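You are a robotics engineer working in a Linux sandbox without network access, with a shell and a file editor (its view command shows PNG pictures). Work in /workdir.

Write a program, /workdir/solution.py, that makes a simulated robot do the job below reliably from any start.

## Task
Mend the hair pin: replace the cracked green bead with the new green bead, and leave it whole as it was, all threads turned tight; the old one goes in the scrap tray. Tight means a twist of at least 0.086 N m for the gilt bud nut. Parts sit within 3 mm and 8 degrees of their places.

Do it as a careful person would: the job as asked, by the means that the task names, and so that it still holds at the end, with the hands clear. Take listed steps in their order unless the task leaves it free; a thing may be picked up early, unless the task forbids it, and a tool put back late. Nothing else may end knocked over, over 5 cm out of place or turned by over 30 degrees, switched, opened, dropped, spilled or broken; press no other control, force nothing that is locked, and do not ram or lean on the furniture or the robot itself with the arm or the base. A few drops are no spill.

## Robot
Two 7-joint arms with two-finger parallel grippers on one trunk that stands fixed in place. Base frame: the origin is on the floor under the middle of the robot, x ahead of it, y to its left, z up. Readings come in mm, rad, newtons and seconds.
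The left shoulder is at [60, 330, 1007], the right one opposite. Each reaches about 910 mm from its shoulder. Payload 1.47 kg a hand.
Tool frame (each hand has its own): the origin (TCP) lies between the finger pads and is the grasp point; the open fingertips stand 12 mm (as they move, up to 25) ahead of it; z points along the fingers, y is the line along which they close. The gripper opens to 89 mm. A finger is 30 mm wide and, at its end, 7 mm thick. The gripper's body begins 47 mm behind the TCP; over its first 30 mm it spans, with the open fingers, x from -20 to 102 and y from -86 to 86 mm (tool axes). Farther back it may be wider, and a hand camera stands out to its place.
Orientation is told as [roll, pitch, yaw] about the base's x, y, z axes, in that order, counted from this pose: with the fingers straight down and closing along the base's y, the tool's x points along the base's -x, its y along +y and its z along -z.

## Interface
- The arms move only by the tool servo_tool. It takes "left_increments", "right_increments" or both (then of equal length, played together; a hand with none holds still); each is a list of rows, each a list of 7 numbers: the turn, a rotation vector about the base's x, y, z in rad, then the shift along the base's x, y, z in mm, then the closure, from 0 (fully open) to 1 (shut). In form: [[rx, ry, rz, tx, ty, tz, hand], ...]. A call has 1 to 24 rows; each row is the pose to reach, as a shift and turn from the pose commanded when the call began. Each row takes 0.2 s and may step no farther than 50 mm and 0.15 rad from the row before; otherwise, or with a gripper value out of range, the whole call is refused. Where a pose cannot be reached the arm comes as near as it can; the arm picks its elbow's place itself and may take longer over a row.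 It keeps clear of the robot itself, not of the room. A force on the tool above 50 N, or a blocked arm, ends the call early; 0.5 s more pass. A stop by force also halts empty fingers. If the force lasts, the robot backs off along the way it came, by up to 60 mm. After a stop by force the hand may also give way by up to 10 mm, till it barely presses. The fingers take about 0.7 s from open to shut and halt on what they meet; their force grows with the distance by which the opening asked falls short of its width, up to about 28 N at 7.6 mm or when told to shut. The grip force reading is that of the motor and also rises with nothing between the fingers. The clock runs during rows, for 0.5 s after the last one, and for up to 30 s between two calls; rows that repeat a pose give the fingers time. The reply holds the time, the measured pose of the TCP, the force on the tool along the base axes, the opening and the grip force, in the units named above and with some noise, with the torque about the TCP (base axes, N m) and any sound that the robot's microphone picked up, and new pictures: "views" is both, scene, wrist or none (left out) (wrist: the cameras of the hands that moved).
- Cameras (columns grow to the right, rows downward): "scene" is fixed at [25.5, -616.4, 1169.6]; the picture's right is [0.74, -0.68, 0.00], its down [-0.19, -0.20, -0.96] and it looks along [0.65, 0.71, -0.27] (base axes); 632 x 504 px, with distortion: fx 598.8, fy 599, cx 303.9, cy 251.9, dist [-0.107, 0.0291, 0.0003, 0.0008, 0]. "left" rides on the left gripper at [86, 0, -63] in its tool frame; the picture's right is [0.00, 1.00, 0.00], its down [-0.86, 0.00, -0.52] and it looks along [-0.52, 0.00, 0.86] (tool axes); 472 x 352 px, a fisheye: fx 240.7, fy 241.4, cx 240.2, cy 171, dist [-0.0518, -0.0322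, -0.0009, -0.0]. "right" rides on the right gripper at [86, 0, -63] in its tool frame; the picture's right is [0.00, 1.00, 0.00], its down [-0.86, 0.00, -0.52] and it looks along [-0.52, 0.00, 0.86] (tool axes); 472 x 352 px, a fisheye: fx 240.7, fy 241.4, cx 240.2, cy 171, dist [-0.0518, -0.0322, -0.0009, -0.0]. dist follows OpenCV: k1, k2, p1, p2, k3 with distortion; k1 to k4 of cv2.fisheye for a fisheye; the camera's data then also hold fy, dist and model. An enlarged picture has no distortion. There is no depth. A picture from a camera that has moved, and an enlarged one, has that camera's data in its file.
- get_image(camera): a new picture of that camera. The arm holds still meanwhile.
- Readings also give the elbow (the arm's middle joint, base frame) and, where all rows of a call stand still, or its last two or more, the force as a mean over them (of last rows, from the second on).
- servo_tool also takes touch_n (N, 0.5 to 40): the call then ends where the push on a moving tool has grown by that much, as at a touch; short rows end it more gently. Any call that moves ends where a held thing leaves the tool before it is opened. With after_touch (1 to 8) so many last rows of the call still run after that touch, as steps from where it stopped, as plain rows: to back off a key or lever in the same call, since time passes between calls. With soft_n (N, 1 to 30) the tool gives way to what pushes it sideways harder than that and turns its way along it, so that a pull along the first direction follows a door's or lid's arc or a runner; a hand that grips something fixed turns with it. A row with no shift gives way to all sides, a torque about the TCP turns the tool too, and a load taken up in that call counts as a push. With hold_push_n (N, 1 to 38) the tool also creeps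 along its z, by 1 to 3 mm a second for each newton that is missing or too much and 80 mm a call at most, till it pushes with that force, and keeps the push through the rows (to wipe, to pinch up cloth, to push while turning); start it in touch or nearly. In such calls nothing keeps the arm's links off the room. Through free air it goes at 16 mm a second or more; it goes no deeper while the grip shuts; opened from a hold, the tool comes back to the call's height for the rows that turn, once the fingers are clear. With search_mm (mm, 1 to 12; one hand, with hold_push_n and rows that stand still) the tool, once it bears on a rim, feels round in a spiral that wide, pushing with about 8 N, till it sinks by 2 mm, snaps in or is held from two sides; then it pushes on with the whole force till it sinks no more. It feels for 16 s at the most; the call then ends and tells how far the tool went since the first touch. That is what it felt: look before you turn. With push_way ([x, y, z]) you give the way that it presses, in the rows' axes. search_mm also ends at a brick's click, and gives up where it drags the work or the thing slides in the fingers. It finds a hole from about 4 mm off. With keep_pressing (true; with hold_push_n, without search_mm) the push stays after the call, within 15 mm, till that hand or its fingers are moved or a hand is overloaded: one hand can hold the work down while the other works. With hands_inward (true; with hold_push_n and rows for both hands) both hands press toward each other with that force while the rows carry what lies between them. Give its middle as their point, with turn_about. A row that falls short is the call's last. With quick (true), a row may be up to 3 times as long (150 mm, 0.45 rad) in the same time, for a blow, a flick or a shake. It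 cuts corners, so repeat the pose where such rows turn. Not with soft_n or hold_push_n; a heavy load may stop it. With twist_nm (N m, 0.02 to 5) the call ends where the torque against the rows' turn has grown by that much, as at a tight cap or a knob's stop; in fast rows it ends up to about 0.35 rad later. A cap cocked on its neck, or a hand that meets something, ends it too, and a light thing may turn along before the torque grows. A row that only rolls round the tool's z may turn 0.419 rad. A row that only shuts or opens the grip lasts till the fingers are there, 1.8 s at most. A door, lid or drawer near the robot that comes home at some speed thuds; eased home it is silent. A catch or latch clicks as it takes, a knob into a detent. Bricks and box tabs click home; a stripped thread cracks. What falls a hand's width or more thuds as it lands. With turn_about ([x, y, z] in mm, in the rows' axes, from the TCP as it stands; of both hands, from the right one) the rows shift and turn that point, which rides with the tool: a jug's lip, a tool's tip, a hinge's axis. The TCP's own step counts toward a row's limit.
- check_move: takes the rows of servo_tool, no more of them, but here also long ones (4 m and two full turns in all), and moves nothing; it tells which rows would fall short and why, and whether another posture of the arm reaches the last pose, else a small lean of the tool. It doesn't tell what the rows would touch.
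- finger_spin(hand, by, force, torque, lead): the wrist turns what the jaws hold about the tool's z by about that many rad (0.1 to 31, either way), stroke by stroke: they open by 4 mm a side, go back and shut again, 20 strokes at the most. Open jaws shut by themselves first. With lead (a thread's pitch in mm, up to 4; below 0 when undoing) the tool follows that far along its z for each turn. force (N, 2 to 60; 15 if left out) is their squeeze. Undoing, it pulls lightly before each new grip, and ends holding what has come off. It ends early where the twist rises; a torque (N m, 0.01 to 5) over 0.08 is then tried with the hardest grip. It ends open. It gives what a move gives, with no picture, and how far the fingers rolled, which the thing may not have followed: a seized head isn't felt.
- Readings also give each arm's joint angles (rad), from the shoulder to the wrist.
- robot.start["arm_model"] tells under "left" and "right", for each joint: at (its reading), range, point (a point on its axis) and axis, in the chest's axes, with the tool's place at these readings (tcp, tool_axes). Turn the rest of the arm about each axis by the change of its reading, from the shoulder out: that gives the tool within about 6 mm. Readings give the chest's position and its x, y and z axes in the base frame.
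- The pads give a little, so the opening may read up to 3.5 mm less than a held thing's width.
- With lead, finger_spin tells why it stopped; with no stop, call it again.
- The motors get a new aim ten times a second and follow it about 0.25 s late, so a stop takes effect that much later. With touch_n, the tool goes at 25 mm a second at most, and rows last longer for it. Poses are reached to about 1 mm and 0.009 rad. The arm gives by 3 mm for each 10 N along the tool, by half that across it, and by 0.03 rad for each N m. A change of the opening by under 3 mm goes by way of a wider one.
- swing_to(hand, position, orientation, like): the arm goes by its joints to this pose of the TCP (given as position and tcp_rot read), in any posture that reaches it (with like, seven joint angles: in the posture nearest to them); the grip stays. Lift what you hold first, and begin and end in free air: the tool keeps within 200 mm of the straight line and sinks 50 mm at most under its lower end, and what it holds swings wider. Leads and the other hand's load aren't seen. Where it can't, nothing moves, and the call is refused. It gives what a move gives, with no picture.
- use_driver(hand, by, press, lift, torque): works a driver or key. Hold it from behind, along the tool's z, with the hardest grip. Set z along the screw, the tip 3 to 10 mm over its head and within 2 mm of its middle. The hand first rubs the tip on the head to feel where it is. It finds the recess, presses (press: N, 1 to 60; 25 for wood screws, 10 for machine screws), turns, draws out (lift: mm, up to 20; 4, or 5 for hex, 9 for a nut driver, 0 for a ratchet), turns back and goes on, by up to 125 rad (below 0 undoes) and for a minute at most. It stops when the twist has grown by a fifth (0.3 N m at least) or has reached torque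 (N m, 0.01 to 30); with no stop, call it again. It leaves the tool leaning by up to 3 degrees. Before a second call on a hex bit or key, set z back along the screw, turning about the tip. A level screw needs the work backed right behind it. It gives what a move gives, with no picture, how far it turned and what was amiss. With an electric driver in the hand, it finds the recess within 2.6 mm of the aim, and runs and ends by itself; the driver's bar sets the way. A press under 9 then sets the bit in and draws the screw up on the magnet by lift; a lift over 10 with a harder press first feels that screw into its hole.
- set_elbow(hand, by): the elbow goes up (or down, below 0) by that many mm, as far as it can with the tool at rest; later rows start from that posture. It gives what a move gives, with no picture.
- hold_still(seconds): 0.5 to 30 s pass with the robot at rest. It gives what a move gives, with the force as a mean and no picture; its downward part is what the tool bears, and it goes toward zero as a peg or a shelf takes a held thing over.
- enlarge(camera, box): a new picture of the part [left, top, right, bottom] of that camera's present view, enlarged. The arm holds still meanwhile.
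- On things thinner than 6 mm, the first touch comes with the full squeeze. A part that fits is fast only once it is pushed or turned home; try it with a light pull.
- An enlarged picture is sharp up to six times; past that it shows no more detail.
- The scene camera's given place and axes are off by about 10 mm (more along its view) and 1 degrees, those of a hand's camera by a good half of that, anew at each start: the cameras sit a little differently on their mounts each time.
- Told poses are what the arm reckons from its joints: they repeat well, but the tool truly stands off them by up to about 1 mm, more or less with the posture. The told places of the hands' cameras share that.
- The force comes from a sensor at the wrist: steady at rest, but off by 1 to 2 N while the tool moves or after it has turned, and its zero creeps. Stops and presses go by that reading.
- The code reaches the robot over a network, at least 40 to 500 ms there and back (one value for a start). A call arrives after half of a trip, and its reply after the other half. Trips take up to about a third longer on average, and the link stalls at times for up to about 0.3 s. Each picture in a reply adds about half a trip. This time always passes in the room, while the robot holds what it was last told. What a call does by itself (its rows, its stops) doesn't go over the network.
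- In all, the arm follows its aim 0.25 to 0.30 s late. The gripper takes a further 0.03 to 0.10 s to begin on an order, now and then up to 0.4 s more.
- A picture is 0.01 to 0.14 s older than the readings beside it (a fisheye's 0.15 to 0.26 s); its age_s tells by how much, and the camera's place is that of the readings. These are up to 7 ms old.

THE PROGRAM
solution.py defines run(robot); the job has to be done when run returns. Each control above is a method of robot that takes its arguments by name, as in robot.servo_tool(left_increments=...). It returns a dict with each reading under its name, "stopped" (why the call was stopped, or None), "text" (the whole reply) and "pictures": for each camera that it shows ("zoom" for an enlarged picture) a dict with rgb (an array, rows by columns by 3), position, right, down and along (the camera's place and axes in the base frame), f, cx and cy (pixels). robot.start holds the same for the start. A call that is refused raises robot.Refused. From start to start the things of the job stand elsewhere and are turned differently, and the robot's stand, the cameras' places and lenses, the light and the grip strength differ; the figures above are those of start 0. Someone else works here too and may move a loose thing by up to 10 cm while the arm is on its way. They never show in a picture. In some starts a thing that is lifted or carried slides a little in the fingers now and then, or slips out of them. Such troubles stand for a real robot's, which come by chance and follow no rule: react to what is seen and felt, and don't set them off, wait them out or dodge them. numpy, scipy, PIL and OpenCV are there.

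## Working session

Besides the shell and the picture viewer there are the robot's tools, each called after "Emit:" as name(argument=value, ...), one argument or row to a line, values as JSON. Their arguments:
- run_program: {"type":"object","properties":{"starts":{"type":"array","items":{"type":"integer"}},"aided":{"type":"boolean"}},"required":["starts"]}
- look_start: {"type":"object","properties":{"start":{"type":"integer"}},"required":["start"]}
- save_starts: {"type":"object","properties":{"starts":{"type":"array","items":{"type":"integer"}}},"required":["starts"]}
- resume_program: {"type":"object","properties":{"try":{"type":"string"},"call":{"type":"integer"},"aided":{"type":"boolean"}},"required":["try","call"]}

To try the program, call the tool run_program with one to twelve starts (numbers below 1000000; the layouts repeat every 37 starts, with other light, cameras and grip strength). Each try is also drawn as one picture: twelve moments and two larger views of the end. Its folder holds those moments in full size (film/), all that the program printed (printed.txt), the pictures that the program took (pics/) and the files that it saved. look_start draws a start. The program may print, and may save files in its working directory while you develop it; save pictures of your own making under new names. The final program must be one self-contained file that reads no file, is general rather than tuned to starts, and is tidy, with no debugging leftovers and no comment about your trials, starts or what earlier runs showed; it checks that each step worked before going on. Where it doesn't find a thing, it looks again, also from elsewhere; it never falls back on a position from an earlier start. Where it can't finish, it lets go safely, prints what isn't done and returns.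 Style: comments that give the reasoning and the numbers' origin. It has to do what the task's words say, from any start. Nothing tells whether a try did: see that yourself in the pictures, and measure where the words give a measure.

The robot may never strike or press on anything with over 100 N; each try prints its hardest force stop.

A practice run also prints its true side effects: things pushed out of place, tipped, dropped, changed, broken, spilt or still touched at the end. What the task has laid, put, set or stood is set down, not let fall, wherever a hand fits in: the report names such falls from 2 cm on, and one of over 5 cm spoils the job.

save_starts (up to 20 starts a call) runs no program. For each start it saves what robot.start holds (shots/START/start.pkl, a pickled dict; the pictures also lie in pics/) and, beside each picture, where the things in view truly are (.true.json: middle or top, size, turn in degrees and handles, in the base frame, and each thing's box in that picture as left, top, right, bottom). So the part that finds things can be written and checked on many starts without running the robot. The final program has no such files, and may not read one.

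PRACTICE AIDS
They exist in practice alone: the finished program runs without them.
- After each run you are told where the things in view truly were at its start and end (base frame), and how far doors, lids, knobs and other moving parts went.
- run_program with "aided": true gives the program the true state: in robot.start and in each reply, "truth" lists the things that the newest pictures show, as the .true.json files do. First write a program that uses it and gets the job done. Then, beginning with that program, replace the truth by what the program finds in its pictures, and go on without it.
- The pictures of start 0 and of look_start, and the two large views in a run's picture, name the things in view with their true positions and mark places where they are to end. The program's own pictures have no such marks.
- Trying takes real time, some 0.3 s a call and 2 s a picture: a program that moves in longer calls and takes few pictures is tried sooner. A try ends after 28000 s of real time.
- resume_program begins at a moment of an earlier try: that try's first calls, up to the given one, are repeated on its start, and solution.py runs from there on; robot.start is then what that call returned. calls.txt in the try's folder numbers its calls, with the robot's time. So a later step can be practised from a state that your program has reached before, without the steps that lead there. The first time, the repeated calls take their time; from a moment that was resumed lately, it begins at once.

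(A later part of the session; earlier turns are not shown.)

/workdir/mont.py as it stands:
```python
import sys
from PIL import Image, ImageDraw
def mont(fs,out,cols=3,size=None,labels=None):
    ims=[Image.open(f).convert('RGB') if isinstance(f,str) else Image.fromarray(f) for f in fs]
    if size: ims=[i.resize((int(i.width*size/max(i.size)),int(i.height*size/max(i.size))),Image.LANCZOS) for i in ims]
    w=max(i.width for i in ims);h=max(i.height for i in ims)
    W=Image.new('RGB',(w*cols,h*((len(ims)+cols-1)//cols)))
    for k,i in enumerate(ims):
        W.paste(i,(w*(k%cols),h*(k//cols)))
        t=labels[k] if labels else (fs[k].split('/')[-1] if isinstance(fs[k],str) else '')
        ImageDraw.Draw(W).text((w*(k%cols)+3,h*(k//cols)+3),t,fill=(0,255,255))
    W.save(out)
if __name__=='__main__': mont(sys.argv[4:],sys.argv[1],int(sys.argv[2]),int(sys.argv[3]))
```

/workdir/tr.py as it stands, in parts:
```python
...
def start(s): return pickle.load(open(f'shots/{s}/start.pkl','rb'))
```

View /workdir/pics/a.png

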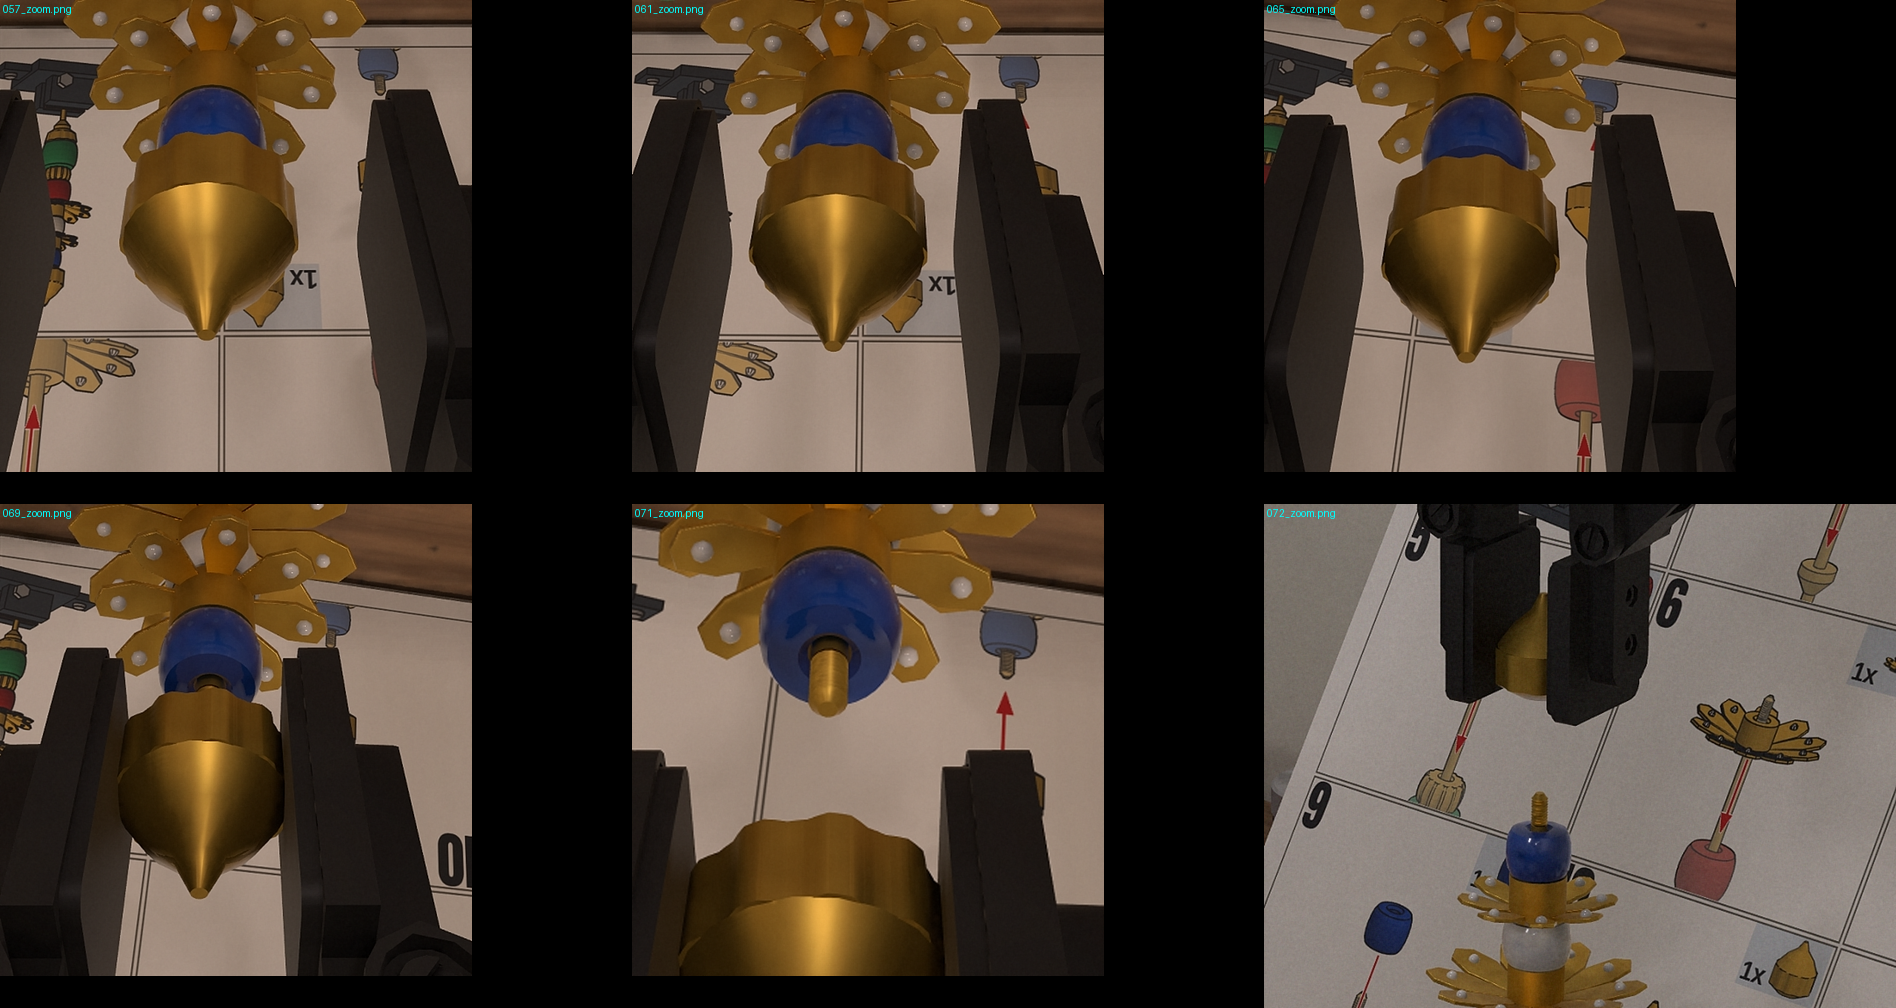

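```bash
cd /workdir; cat > lib1.py <<'E'
import numpy as np, cv2, pickle
from scipy.spatial.transform import Rotation as Rot
R0=np.diag([-1.,1.,-1.]); UP=np.array([0,0,1.])
def rot_of(rpy): return Rot.from_euler('xyz',rpy).as_matrix()@R0
def rpy_of(R): return Rot.from_matrix(R@R0.T).as_euler('xyz')
def tool(head,tilt):
    h=np.array([np.cos(head),np.sin(head),0])
    z=h*np.sin(tilt)-UP*np.cos(tilt); x=h*np.cos(tilt)+UP*np.sin(tilt)
    return np.column_stack([x,np.cross(z,x),z])
def project(pic,P):
    P=np.atleast_2d(P)-pic['position']; c=np.column_stack([P@pic['right'],P@pic['down'],P@pic['along']])
    K=np.array([[pic['f'],0,pic['cx']],[0,pic.get('fy',pic['f']),pic['cy']],[0,0,1.]])
    if pic.get('model')=='fisheye':
        return cv2.fisheye.projectPoints(c[None],np.zeros(3),np.zeros(3),K,np.array(pic['dist']))[0].reshape(-1,2)
    return cv2.projectPoints(c,np.zeros(3),np.zeros(3),K,np.array(pic.get('dist',np.zeros(5)),float))[0].reshape(-1,2)
LOG=[]
def keep(tag,r):
    LOG.append((tag,r)); return r
def dump(): pickle.dump(LOG,open('log.pkl','wb'))
class Arm:
    def __init__(s,robot,side):
        s.r=robot; s.side=side; s.last=robot.start; s.g=1-robot.start[side+'_opening']/89.5 if robot.start[side+'_finger_force']<8 else 1.
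        s.g=max(0,s.g); s.sync()
        pic=robot.start.get('pictures',{}).get(side) or robot.get_image(camera=side)['pictures'][side]
        s.lens=pic; s.cp=s.R.T@(pic['position']-s.p); s.cR=s.R.T@np.column_stack([pic['right'],pic['down'],pic['along']])
    def sync(s): s.cmdp=s.p; s.cmdR=s.R
    @property
    def p(s): return np.array(s.last[s.side+'_position'])
    @property
    def R(s): return rot_of(s.last[s.side+'_tcp_rot'])
    @property
    def F(s): return np.array(s.last[s.side+'_contact_force'])
    @property
    def op(s): return s.last[s.side+'_opening']
    def cam(s):
        A=s.R@s.cR
        return dict(s.lens,position=s.p+s.R@s.cp,right=A[:,0],down=A[:,1],along=A[:,2])
    def zoom(s,P,half,tag):
        u,v=project(s.cam(),P)[0]
        r=s.r.enlarge(camera=s.side,box=[int(u-half),int(v-half),int(u+half),int(v+half)])
        r=dict(r,p=s.p,R=s.R,op=s.op); return keep(tag,r)
    def pic(s,tag):
        r=s.r.get_image(camera=s.side); r=dict(r,p=s.p,R=s.R,op=s.op); return keep(tag,r)
    def rows(s,rows,**k):
        s.last=s.r.servo_tool(**{s.side+'_increments':[list(map(float,r)) for r in rows]},**k)
        for l in s.last['text'].split('\n'):
            if 'sound' in l or 'heard' in l or 'left the' in l or 'short' in l: print('   !!',s.last['time_s'],l)
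        return s.last
    def go(s,p=None,R=None,w=None,step=40,hold=0,**k):
        p=s.cmdp if p is None else np.array(p,float); R=s.cmdR if R is None else R
        if w is not None: s.g=float(np.clip(1-w/89.7,0,1))
        while True:
            d=p-s.cmdp; v=Rot.from_matrix(R@s.cmdR.T).as_rotvec()
            n=max(1,int(np.ceil(max(np.linalg.norm(d)/step,np.linalg.norm(v)/.14))))
            m=min(n,24-hold)
            rows=[[*(v*i/n),*(d*i/n),s.g] for i in range(1,m+1)]
            s.rows(rows+[rows[-1]]*hold,**k)
            f=m/n
            if s.last['stopped'] and d@d>0: f=np.clip((s.p-s.cmdp)@d/(d@d),0,1)
            s.cmdp=s.cmdp+d*f; s.cmdR=Rot.from_rotvec(v*f).as_matrix()@s.cmdR
            if np.linalg.norm(s.cmdp-s.p)>3 or 'hold_push_n' in k or 'soft_n' in k:
                print('   off',s.p-s.cmdp,s.last['stopped']); s.sync()
            elif not k:
                s.cmdp=s.cmdp+.2*(s.p-s.cmdp); s.cmdR=Rot.from_rotvec(.2*Rot.from_matrix(s.R@s.cmdR.T).as_rotvec()).as_matrix()@s.cmdR
            if m==n or s.last['stopped']: return s.last
    def swing(s,p,R,**k):
        s.last=s.r.swing_to(hand=s.side,position=list(map(float,p)),orientation=list(map(float,rpy_of(R))),**k); s.cmdp=np.array(p,float); s.cmdR=R
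    def say(s,t=''):
        l=s.last; k=s.side+'_'
        print(t,'t',l['time_s'],l[k+'position'],'e',np.round(s.p-s.cmdp,1),'F',l[k+'contact_force'],'op',l[k+'opening'],l[k+'finger_force'],(l['stopped'] or '')[:75])
E
cat > e3.py <<'E'
TILT=np.radians(50); CORNER=np.array([-15,0,25.5])
PARTS=[('blue bead',858,12,16,1.2),('small petal ring',847,11,14,5),('white bead',835,12,17,1.2),('large petal ring',824,11,14,5),('red bead',808,16,21,1.5),('fluted gilt bead',798,10,18,1.2),('cracked green bead',778,20,26,3)]
def tr(r,name):
    for t in r.get('truth',[]):
        if t['name']==name: return t
def brief(t): return None if t is None else (t['centre'],t['yaw'],t['tilt'])
def run(robot):
    try: run_(robot)
    finally: dump()
def run_(robot):
    T={t['name']:t for t in robot.start['truth']}
    pin=np.array(T['gilt bud nut']['centre'][:2]); tray=np.array(T['pin scrap']['top'][:2]); new=np.array(T['new green bead']['centre'][:2])
    side='left' if pin[1]>0 else 'right'; sg=1 if side=='left' else -1
    o=Arm(robot,'right' if sg>0 else 'left'); o.go([330,-sg*330,1170])
    a=Arm(robot,side)
    head=np.radians(-20*sg); R=tool(head,TILT); V=tool(head,0)
    def at(xy,z,R=R): return np.array([xy[0],xy[1],z])-R@CORNER
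    spots=[]
    c=[np.array([x,pin[1]+y]) for x in (580,650) for y in np.arange(-280,340,10)]
    c.sort(key=lambda q:np.linalg.norm(q-pin)+(60 if (q[1]-pin[1])*sg<0 else 0))
    for q in c:
        if np.linalg.norm(q-pin)>(110 if (q[1]-pin[1])*sg>0 else 140) and np.linalg.norm(q-tray)>105 and np.linalg.norm(q-new)>70 and all(np.linalg.norm(q-s)>69 for s in spots): spots.append(q)
    print(spots[:7])
    a.swing(at([pin[0]-120,pin[1]],1000),R); print(a.last[side+'_joint angles'])
    a.go(at([pin[0]-70,pin[1]],950)); a.pic('over')
    a.go(at(pin,915),w=40); a.zoom([*pin,880],60,'nut top')
    a.go([*pin,935],V); a.zoom([*pin,870],60,'nut side'); print(a.last[side+'_joint angles'])
    a.go([*pin,892],step=5,touch_n=4); a.say('at nut'); a.zoom([*pin,880],45,'nut side')
    for k in range(5):
        a.last=robot.finger_spin(hand=side,by=-31,lead=-1.0,force=15); a.say('spin %s'%a.last.get('fingers rolled'))
        if a.last['stopped']: break
    a.sync(); a.g=1
    a.go(a.cmdp+UP*20,step=4); a.go([*pin,925],V)
    r=a.zoom(a.p-UP*14,40,'nut held'); t=tr(r,'gilt bud nut'); print(brief(t),a.p); dz=a.p[2]-t['foot_top_z'][0]
    q=spots[0]
    a.go([*q,925]); a.go([*q,755]); a.go([*q,740],step=1.5,touch_n=2); a.say('nut down')
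    a.go(w=36); r=a.zoom([*q,730],40,'nut put'); print(brief(tr(r,'gilt bud nut')))
    a.go([*q,930])
    where={'gilt bud nut':q,'new green bead':new}
    for (name,z,h,d,lift),q in zip(PARTS,spots[1:7]+[tray]):
        print('---',name)
        a.go(at(pin,900),R,w=d+10); a.zoom([*pin,z+h],50,'on pin '+name)
        a.go(at(pin,z+lift+12),step=20)
        a.go(at(pin,z+lift),step=2,touch_n=3); a.say('down')
        a.go(w=0); a.say('grip')
        r=a.zoom(a.p+R@CORNER+UP*(h-lift),40 if d>14 else 65,'gripped '+name)
        a.go(at(pin,895),step=8); a.say('lifted')
        r=a.zoom(a.p+R@CORNER+UP*(h-lift),40 if d>14 else 65,'held '+name); print(brief(tr(r,name)),np.round(a.p+R@CORNER+UP*(h/2-lift),1))
        if name.startswith('cracked'):
            r=a.pic('tray'); t=tr(r,'pin scrap'); q=np.array(t['top'][:2]) if t else q
            a.go(at(q,895)); r=a.pic('tray'); t=tr(r,'pin scrap'); q=np.array(t['top'][:2]) if t else q
        a.go(at(q,895)); a.go(at(q,732+lift)); a.go(at(q,715+lift),step=1.5,touch_n=2); a.say('put')
        a.go(w=d+9); a.go(at(q,760)); r=a.zoom([*q,725],50,'put '+name); print(brief(tr(r,name)),q)
        a.go(at(q,900)); where[name]=q
    for name,z,h,d,lift in [('new green bead',778,20,26,3)]+PARTS[5::-1]:
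        print('+++',name); q=where[name]
        a.go(at(q,900),w=d+10); r=a.pic('find '+name); q=tr(r,name)['centre'][:2]
        a.go(at(q,900)); a.go(at(q,760)); r=a.zoom([*q,725],50,'lies '+name); print(brief(tr(r,name))); q=tr(r,name)['centre'][:2]
        a.go(at(q,745)); a.go(at(q,720+lift),step=3,touch_n=3); a.say('down')
        a.go(w=0); a.say('grip')
        a.go(at(q,900)); a.go(at(pin,900)); a.go(at(pin,882+lift)); a.say('over')
        r=a.zoom(a.p+R@CORNER+UP*(h-lift),40 if d>14 else 65,'over '+name); print(brief(tr(r,name)),np.round(a.p+R@CORNER+UP*(h/2-lift),1))
        a.go(at(pin,868+lift),step=1,touch_n=5); a.say('thread')
        a.go(at(pin,z+lift-2),step=4,touch_n=5); a.say('seat'); print('  left',(a.p+R@CORNER)[2]-z-lift)
        a.go(w=d+9); a.go(at(pin,900),step=20); r=a.zoom([*pin,z+h],50,'seated '+name); print(brief(tr(r,name)))
    q=where['gilt bud nut']
    a.go([*q,930],V,w=36); a.go([*q,790]); r=a.zoom([*q,730],50,'nut lies'); q=tr(r,'gilt bud nut')['centre'][:2]
    a.go([*q,770]); a.go([*q,746.5],step=3,touch_n=3); a.go(w=0); a.say('nut grip')
    a.go([*q,930]); a.go([*pin,930]); a.go([*pin,908]); r=a.zoom(a.p-UP*14,40,'nut over'); print(brief(tr(r,'gilt bud nut')),a.p)
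    a.go([*pin,895],step=.7,touch_n=3); a.say('nut on')
    for k in range(5):
        a.last=robot.finger_spin(hand=side,by=31,lead=1.0,force=15,torque=.12); a.say('spin %s'%a.last.get('fingers rolled'))
        print([l for l in a.last['text'].split('\n') if not l.startswith(('left','right','chest'))],a.last[side+'_torque'])
        r=a.zoom([*pin,875],40,'nut spun'); print(brief(tr(r,'gilt bud nut')))
        if a.last['stopped']: break
    a.sync(); a.g=.5; a.go(); a.go(a.cmdp+UP*50)
E
cat lib1.py e3.py > solution.py
```

```text
(no output)
```

Emit:
run_program(
  starts=[2],
  aided=true,
)

```text
start 2: the program ran to its end; ended at 711 s after 268 calls; force stops 0; side effects: none; picture: runs/005_start2/film.png
truly, at the start (base frame, mm): gilt foot cup middle [675.0, 20.0, 773.0], turned -90.0 degrees; new green bead middle [566.0, 121.0, 730.0], turned 6.0 degrees; fluted gilt bead middle [675.0, 20.0, 803.0], turned -90.0 degrees; red bead middle [675.0, 20.0, 816.0], turned -90.0 degrees; large petal ring middle [675.0, 20.0, 829.0], turned -90.0 degrees; white bead middle [675.0, 20.0, 841.0], turned -90.0 degrees; small petal ring middle [675.0, 20.0, 852.0], turned -90.0 degrees; blue bead middle [675.0, 20.0, 864.0], turned -90.0 degrees; gilt bud nut middle [675.0, 20.0, 882.0], turned -90.0 degrees; cracked green bead middle [675.0, 20.0, 788.0], turned -90.0 degrees; pin scrap top [690.0, -180.0, 724.0], turned -90.0 degrees
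truly, at the end (base frame, mm): gilt foot cup middle [675.0, 20.0, 773.0], turned -90.0 degrees; new green bead middle [675.0, 20.0, 788.0], turned 6.0 degrees; fluted gilt bead middle [675.0, 20.0, 803.0], turned -90.0 degrees; red bead middle [675.0, 20.0, 816.0], turned -90.0 degrees; large petal ring middle [675.0, 20.0, 829.0], turned -89.0 degrees; white bead middle [675.0, 20.0, 841.0], turned -90.0 degrees; small petal ring middle [675.0, 20.0, 852.0], turned -88.0 degrees; blue bead middle [675.0, 20.0, 864.0], turned -90.0 degrees; gilt bud nut middle [675.0, 20.0, 882.0], turned 37.0 degrees; cracked green bead middle [690.0, -179.0, 734.0], turned -90.0 degrees; pin scrap top [690.0, -180.0, 724.0], turned -90.0 degrees; hair pin leaflet middle [845.0, 37.0, 853.0], turned -89.0 degrees; scrap tray middle [690.0, -180.0, 730.0], turned -90.0 degrees; iron wire spool middle [815.0, 310.0, 738.0], turned -90.0 degrees; steel wire spool middle [815.0, -275.0, 738.0], turned -90.0 degrees; brass wire spool middle [895.0, -265.0, 738.0], turned -90.0 degrees
truly, parts that move: vice screw bar turns from 0 (shut) to 200 (open) degrees: 0 at the start, 0 to 0 on the way, 0 at the end
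0, 888.0], -90.0, 0) [674.8  20.1 887.9]
thread t 484.2 [665.5, 23.0, 896.4] e [-0.2 -0.4 -0.7] F [0.3, -0.2, 0.3] op 16.7 28.2 
seat t 486.7 [666.0, 23.4, 863.7] e [0.3 0.  1.6] F [0.0, 0.1, 1.7] op 16.7 28.3 
  left -0.38175069379140036
([675.0, 20.0, 841.0], -90.0, 0)
+++ small petal ring
([580.0, 189.0, 725.0], -90.0, 0)
down t 496.9 [570.6, 191.8, 753.1] e [-0.1 -0.6  0.2] F [0.0, -0.1, -0.1] op 23.5 0.1 
grip t 498.0 [570.5, 191.8, 753.0] e [-0.2 -0.5  0.1] F [-0.1, 0.0, -0.2] op 13.9 28.1 
over t 502.3 [666.1, 23.3, 915.2] e [ 0.3 -0.1  0.3] F [-0.1, -0.2, -0.2] op 13.9 27.9 
([675.0, 20.0, 887.0], -90.0, 0) [675.4  19.9 887.8]
thread t 506.1 [665.8, 23.1, 901.3] e [ 0.1 -0.3  0.4] F [1.0, -0.6, 0.0] op 13.9 27.3 
seat t 508.0 [666.0, 22.9, 880.1] e [ 0.3 -0.5  2.2] F [-1.4, 0.1, 3.5] op 13.9 28.1 
  left 0.21824930620857685
([675.0, 20.0, 852.0], -88.0, 0)
+++ blue bead
([650.0, 200.0, 726.0], -90.0, 0)
down t 518.3 [640.7, 202.9, 749.7] e [-0.  -0.5  0.6] F [-0.2, -0.3, 0.5] op 25.5 0.2 
grip t 519.6 [640.7, 203.0, 748.8] e [-0.  -0.3 -0.2] F [-0.1, -0.1, 0.1] op 16.0 27.9 
over t 524.0 [665.8, 23.0, 911.9] e [ 0.1 -0.3  0.7] F [-0.1, 0.0, 0.3] op 16.0 27.3 
([675.0, 20.0, 889.0], -90.0, 0) [675.1  19.6 888.8]
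thread t 527.9 [665.7, 23.7, 896.8] e [-0.   0.3 -0.3] F [0.3, 0.2, 0.1] op 16.0 27.9 
seat t 529.2 [665.6, 23.4, 886.6] e [-0.1  0.   1.5] F [-0.5, -0.5, 1.6] op 16.0 28.1 
  left -0.4817506937914231
([675.0, 20.0, 864.0], -90.0, 0)
nut grip t 539.9 [650.4, 129.7, 746.7] e [ 0.3 -0.2  0.2] F [0.1, 0.1, 0.8] op 21.8 27.8 
([674.0, 21.0, 894.0], -97.0, 0) [674.7  19.6 908. ]
nut on t 546.7 [675.4, 19.7, 903.9] e [ 0.4 -0.2  0. ] F [0.7, 0.1, 0.5] op 21.8 28.3 stopped in row 10 (left hand): the force on the tool changed by as much as 
spin 18.326 t 606.3 [675.5, 19.1, 900.9] e [ 0.5 -0.8 -3. ] F [-0.7, -1.0, 0.7] op 32.6 0.0 
['time_s: 606.3', 'fingers rolled: 18.326', 'strokes: 7'] [0.15, -0.1, -0.02]
([675.0, 20.0, 885.0], -70.0, 0)
spin 18.675 t 675.2 [675.6, 19.3, 898.5] e [ 0.6 -0.6 -5.4] F [-0.4, -1.0, 0.8] op 32.6 0.1 
['time_s: 675.2', 'fingers rolled: 18.675', 'strokes: 7'] [0.16, -0.05, 0.0]
([675.0, 20.0, 883.0], -59.0, 0)
spin 4.485 t 708.6 [675.5, 19.1, 898.5] e [ 0.5 -0.8 -5.4] F [0.2, -0.1, -0.2] op 33.3 0.0 the twist at the wrist rose to the torque asked for
['time_s: 708.6', 'fingers rolled: 4.485', 'strokes: 4', 'stopped: the twist at the wrist rose to the torque asked for'] [0.02, 0.02, 0.01]
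([675.0, 20.0, 882.0], 37.0, 0)
```

```bash
cd /workdir/runs/005_start2; head -n 90 printed.txt | cut -c1-170; python3 - <<'E'
import pickle,sys
sys.path.insert(0,'/workdir')
from mont import mont
L=pickle.load(open('log.pkl','rb'))
Z=[(t,r['pictures']['zoom']['rgb']) for t,r in L if 'zoom' in r['pictures'] and t.split()[0] in ('lies','over','seated','nut')]
print(len(Z))
mont([z[1] for z in Z],'/workdir/pics/a.png',7,280,[z[0] for z in Z])
E
```

```text
[array([650., 130.]), array([650., 200.]), array([580., 190.]), array([580., -90.]), array([650., 270.]), array([580., 260.]), array([ 580., -160.])]
[-0.887, -0.506, 1.503, 2.26, 1.089, 0.162, -0.536]
[-2.346, -1.052, 2.229, 0.745, 0.756, 1.573, -0.117]
at nut t 14.5 [675.2, 20.3, 892.4] e [0.2 0.3 0.4] F [0.1, 0.1, -0.1] op 39.4 0.1 
spin -15.533 t 79.2 [675.1, 19.5, 895.0] e [ 0.1 -0.5  3. ] F [0.0, -0.4, 0.7] op 32.3 0.1 
spin -15.708 t 151.8 [675.1, 19.3, 897.4] e [ 0.1 -0.7  5.4] F [-0.2, -0.3, 0.6] op 32.3 0.0 
spin -9.425 t 196.7 [674.8, 19.5, 904.2] e [-0.2 -0.5 12.2] F [-0.3, -0.7, 0.4] op 21.8 27.7 it has come off its thread and is still held
([674.0, 21.0, 913.0], -94.0, 1) [674.8  20.9 924.8]
nut down t 209.1 [650.1, 130.1, 745.6] e [ 0.1  0.1 -0. ] F [0.2, 0.1, 0.3] op 21.8 28.2 stopped in row 8 (left hand): the force on the tool changed by as much as w
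([650.0, 130.0, 732.0], -97.0, 0)
--- blue bead
down t 217.7 [665.7, 23.5, 886.7] e [-0.   0.1 -0.4] F [0.0, 0.1, 0.2] op 25.5 0.0 
grip t 219.0 [665.7, 23.5, 886.8] e [-0.   0.1 -0.2] F [-0.3, 0.2, 0.2] op 15.6 28.2 
lifted t 220.9 [665.7, 23.8, 922.7] e [-0.   0.3 -0.1] F [0.0, 0.2, 0.3] op 15.6 27.8 
([675.0, 21.0, 900.0], -90.0, 0) [675.   20.4 899.6]
put t 227.5 [641.1, 203.3, 748.5] e [ 0.4 -0.1  0. ] F [0.0, 0.0, 0.8] op 15.6 28.2 stopped in row 11 (left hand): the force on the tool changed by as much as 
([650.0, 200.0, 726.0], -90.0, 0) [650. 200.]
--- small petal ring
down t 236.6 [666.1, 23.5, 879.5] e [ 0.4  0.1 -0.4] F [-0.2, 0.5, -0.1] op 24.5 0.1 
grip t 237.6 [666.1, 23.3, 879.7] e [ 0.3 -0.1 -0.1] F [0.0, 0.2, -0.5] op 13.9 27.7 
lifted t 239.7 [666.0, 23.7, 923.0] e [0.2 0.3 0.1] F [0.2, 0.1, -0.4] op 13.9 27.9 
([675.0, 21.0, 895.0], -90.0, 0) [675.3  20.3 895.6]
put t 247.7 [570.2, 192.9, 752.5] e [-0.5 -0.5  0. ] F [0.1, 0.3, 0.3] op 13.9 28.3 stopped in row 12 (left hand): the force on the tool changed by as much as 
([580.0, 189.0, 725.0], -90.0, 0) [580. 190.]
--- white bead
down t 259.4 [665.9, 23.5, 864.3] e [0.2 0.1 0.2] F [0.1, -0.1, 0.0] op 26.5 0.0 
grip t 260.7 [665.8, 23.5, 864.3] e [0.1 0.1 0.2] F [-0.1, 0.0, -0.1] op 16.7 28.5 
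lifted t 263.1 [665.6, 23.3, 922.7] e [-0.1 -0.1 -0.1] F [-0.5, 0.1, -0.1] op 16.7 27.8 
([675.0, 20.0, 899.0], -90.0, 0) [674.9  19.9 899.6]
put t 271.0 [570.7, -86.3, 749.4] e [-0.   0.3 -0. ] F [0.1, -0.4, 0.7] op 16.7 27.7 stopped in row 11 (left hand): the force on the tool changed by as much as 
([580.0, -90.0, 726.0], -90.0, 0) [580. -90.]
--- large petal ring
down t 281.3 [666.0, 23.3, 856.6] e [ 0.3 -0.1 -0.3] F [0.6, -0.3, 0.1] op 23.5 0.0 
grip t 282.8 [666.0, 23.2, 856.8] e [ 0.2 -0.1 -0.1] F [0.0, -0.1, 0.4] op 13.9 28.0 
lifted t 285.4 [665.7, 22.8, 922.9] e [-0.  -0.5  0. ] F [0.3, -0.4, -0.5] op 13.9 27.5 
([675.0, 20.0, 895.0], -90.0, 0) [675.   19.4 895.5]
put t 293.0 [640.9, 274.0, 752.6] e [ 0.2  0.6 -0. ] F [0.0, 0.5, 0.6] op 13.9 27.9 stopped in row 11 (left hand): the force on the tool changed by as much as 
([650.0, 270.0, 725.0], -90.0, 0) [650. 270.]
--- red bead
down t 303.9 [665.6, 23.0, 837.0] e [-0.1 -0.4 -0.4] F [0.3, 0.1, 0.2] op 30.9 0.1 
grip t 305.2 [665.6, 23.0, 837.2] e [-0.1 -0.3 -0.1] F [0.1, -0.2, 0.2] op 20.4 27.4 
lifted t 308.3 [665.8, 23.3, 922.3] e [ 0.1 -0.1 -0.5] F [0.8, 0.2, 0.2] op 20.4 27.6 
([675.0, 20.0, 901.0], -90.0, 0) [675.1  19.9 900.9]
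put t 315.2 [570.9, 263.3, 748.4] e [ 0.2 -0.1  0. ] F [0.1, 0.3, 0.1] op 20.4 28.0 stopped in row 11 (left hand): the force on the tool changed by as much as 
([580.0, 260.0, 728.0], -90.0, 0) [580. 260.]
--- fluted gilt bead
down t 325.8 [665.3, 24.2, 827.3] e [-0.4  0.8  0.2] F [-0.6, -0.4, 0.3] op 27.2 0.1 
grip t 326.9 [665.2, 23.8, 827.6] e [-0.4  0.3  0.4] F [-0.6, -1.3, 0.9] op 18.0 27.7 
lifted t 331.0 [665.5, 22.9, 923.3] e [-0.2 -0.4  0.3] F [-0.4, -0.2, 0.3] op 18.0 27.9 
([675.0, 19.0, 899.0], -89.0, 1) [674.8  19.5 899.2]
put t 337.7 [570.6, -156.9, 749.8] e [-0.1 -0.3  0. ] F [0.0, 0.0, 0.7] op 18.0 28.2 stopped in row 11 (left hand): the force on the tool changed by as much as 
([580.0, -160.0, 725.0], -90.0, 0) [ 580. -160.]
--- cracked green bead
down t 347.6 [665.8, 23.0, 808.6] e [ 0.1 -0.4 -0.3] F [-0.3, 0.1, -0.3] op 35.7 0.0 
grip t 348.9 [665.8, 23.0, 808.7] e [ 0.1 -0.3 -0.1] F [-0.1, 0.2, -0.2] op 25.5 27.7 
lifted t 352.8 [665.7, 23.2, 923.1] e [-0.  -0.1  0.2] F [-0.6, -0.2, -0.5] op 25.5 28.0 
([675.0, 20.0, 902.0], -90.0, 0) [675.   19.8 902.2]
put t 360.3 [680.7, -176.8, 755.3] e [-0.  -0.2 -0. ] F [0.7, -0.1, 1.0] op 25.5 28.2 stopped in row 8 (left hand): the force on the tool changed by as much as w
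([690.0, -179.0, 734.0], -90.0, 0) [ 690. -180.]
+++ new green bead
([566.0, 121.0, 730.0], 6.0, 0)
down t 372.6 [556.9, 124.0, 750.7] e [ 0.2 -0.4 -0.2] F [0.2, 0.2, -0.2] op 35.4 0.1 
grip t 373.7 [556.9, 124.0, 750.7] e [ 0.2 -0.3 -0.1] F [0.2, 0.4, 0.0] op 25.5 27.5 
over t 377.8 [666.3, 23.7, 913.3] e [0.5 0.3 0.3] F [-0.1, 0.3, 0.0] op 25.5 28.1 
([675.0, 20.0, 892.0], 6.0, 0) [675.6  20.3 892.4]
thread t 381.7 [665.8, 23.3, 899.0] e [ 0.1 -0.1  0.1] F [-0.4, -0.2, 0.0] op 25.5 28.2 
seat t 387.0 [666.1, 22.8, 809.0] e [ 0.4 -0.6  2.1] F [-1.4, 0.5, 3.5] op 25.5 28.0 
  left 0.11824930620855412
([675.0, 20.0, 788.0], 6.0, 0)
+++ fluted gilt bead
([580.0, -160.0, 725.0], -90.0, 0)
down t 398.2 [570.8, -156.7, 748.7] e [ 0.1 -0.1 -0.4] F [0.1, -0.4, 0.1] op 27.9 0.1 
grip t 399.3 [570.8, -156.7, 748.6] e [ 0.1 -0.1 -0.4] F [0.0, 0.0, 0.1] op 18.0 28.0 
over t 404.1 [665.8, 24.0, 911.4] e [0.1 0.5 0.3] F [-0.1, 0.2, 0.0] op 18.0 27.8 
([675.0, 20.0, 888.0], -90.0, 0) [675.1  20.6 887.3]
thread t 408.0 [665.7, 23.6, 896.9] e [-0.   0.2 -0.2] F [-0.2, -0.2, 0.3] op 18.0 27.7 
seat t 412.3 [665.8, 23.2, 826.1] e [ 0.1 -0.2  1. ] F [-0.5, 0.9, 2.5] op 18.0 27.7 
  left -0.9817506937914231
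([675.0, 20.0, 803.0], -90.0, 0)
+++ red bead
([580.0, 260.0, 728.0], -90.0, 0)
down t 425.4 [570.4, 263.5, 749.3] e [-0.3  0.1 -0.1] F [-0.1, 0.0, 0.0] op 30.9 0.0 
grip t 426.5 [570.4, 263.3, 749.3] e [-0.2 -0.1 -0.1] F [0.3, -0.1, 0.2] op 20.7 28.4 
over t 431.3 [666.3, 23.8, 912.3] e [0.5 0.3 0.7] F [0.4, 0.6, -0.1] op 20.7 27.7 
([675.0, 20.0, 890.0], -90.0, 0) [675.6  20.4 890.9]
thread t 435.2 [665.9, 23.4, 897.3] e [ 0.2  0.  -0.1] F [-0.2, 0.1, -0.3] op 20.7 28.1 
seat t 439.5 [665.9, 23.1, 837.8] e [ 0.2 -0.3  0. ] F [0.0, 0.0, 0.5] op 20.7 27.6 stopped in row 16 (left hand): the force on the tool changed by as much as 
  left 0.41824930620850864
([675.0, 20.0, 816.0], -90.0, 0)
+++ large petal ring
31
```

View /workdir/pics/a.png

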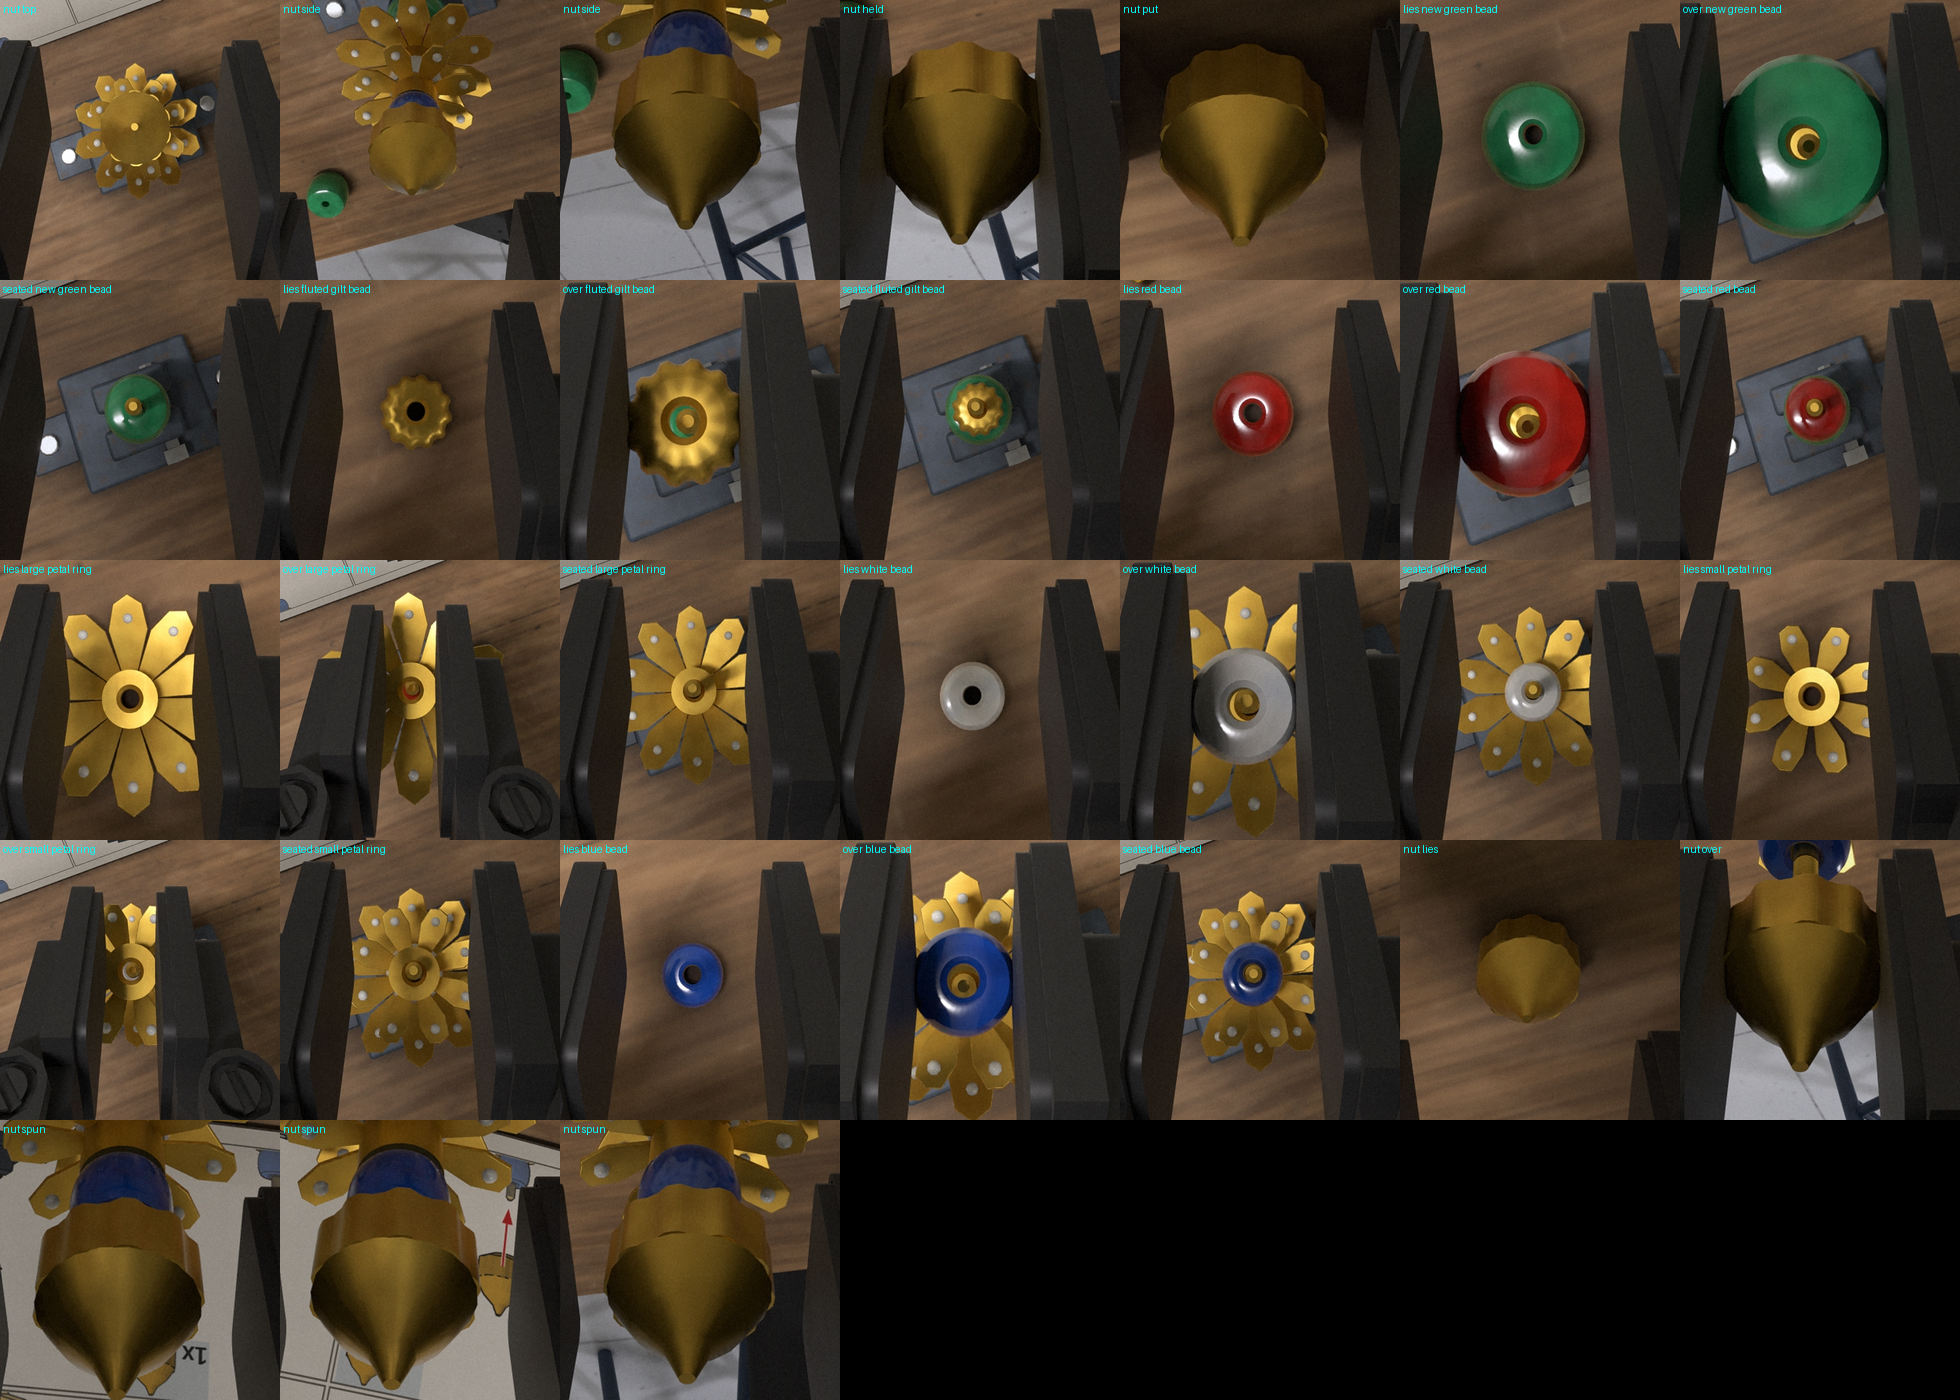

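```bash
cd /workdir; cat > e4.py <<'E'
TILT=np.radians(50); CORNER=np.array([-15,0,25.5])
def run(robot):
    try: run_(robot)
    finally: dump()
def run_(robot):
    T={t['name']:t for t in robot.start['truth']}; keep('start',robot.start)
    pin=np.array(T['gilt bud nut']['centre'][:2])
    side='left' if pin[1]>0 else 'right'; sg=1 if side=='left' else -1
    o=Arm(robot,'right' if sg>0 else 'left'); o.go([330,-sg*330,1170])
    a=Arm(robot,side)
    head=np.radians(-20*sg); R=tool(head,TILT); V=tool(head,0)
    def at(xy,z,R=R): return np.array([xy[0],xy[1],z])-R@CORNER
    a.swing(at([pin[0]-120,pin[1]],1000),R); print(a.last[side+'_joint angles'])
    for dy in (190,-190,0):
        a.go(at([pin[0]-150,pin[1]+sg*dy],925),w=3); a.pic('survey'); print(a.last[side+'_joint angles'],a.last[side+'_elbow'])
    a.go(w=50); a.zoom(a.p+a.R@[0,0,15],88,'fingers')
    a.go(at(pin,912),w=50); a.zoom(a.p+a.R@[0,0,15],88,'fingers'); a.zoom([*pin,880],40,'nut top')
E
cat lib1.py e4.py > solution.py
```

```text
(no output)
```

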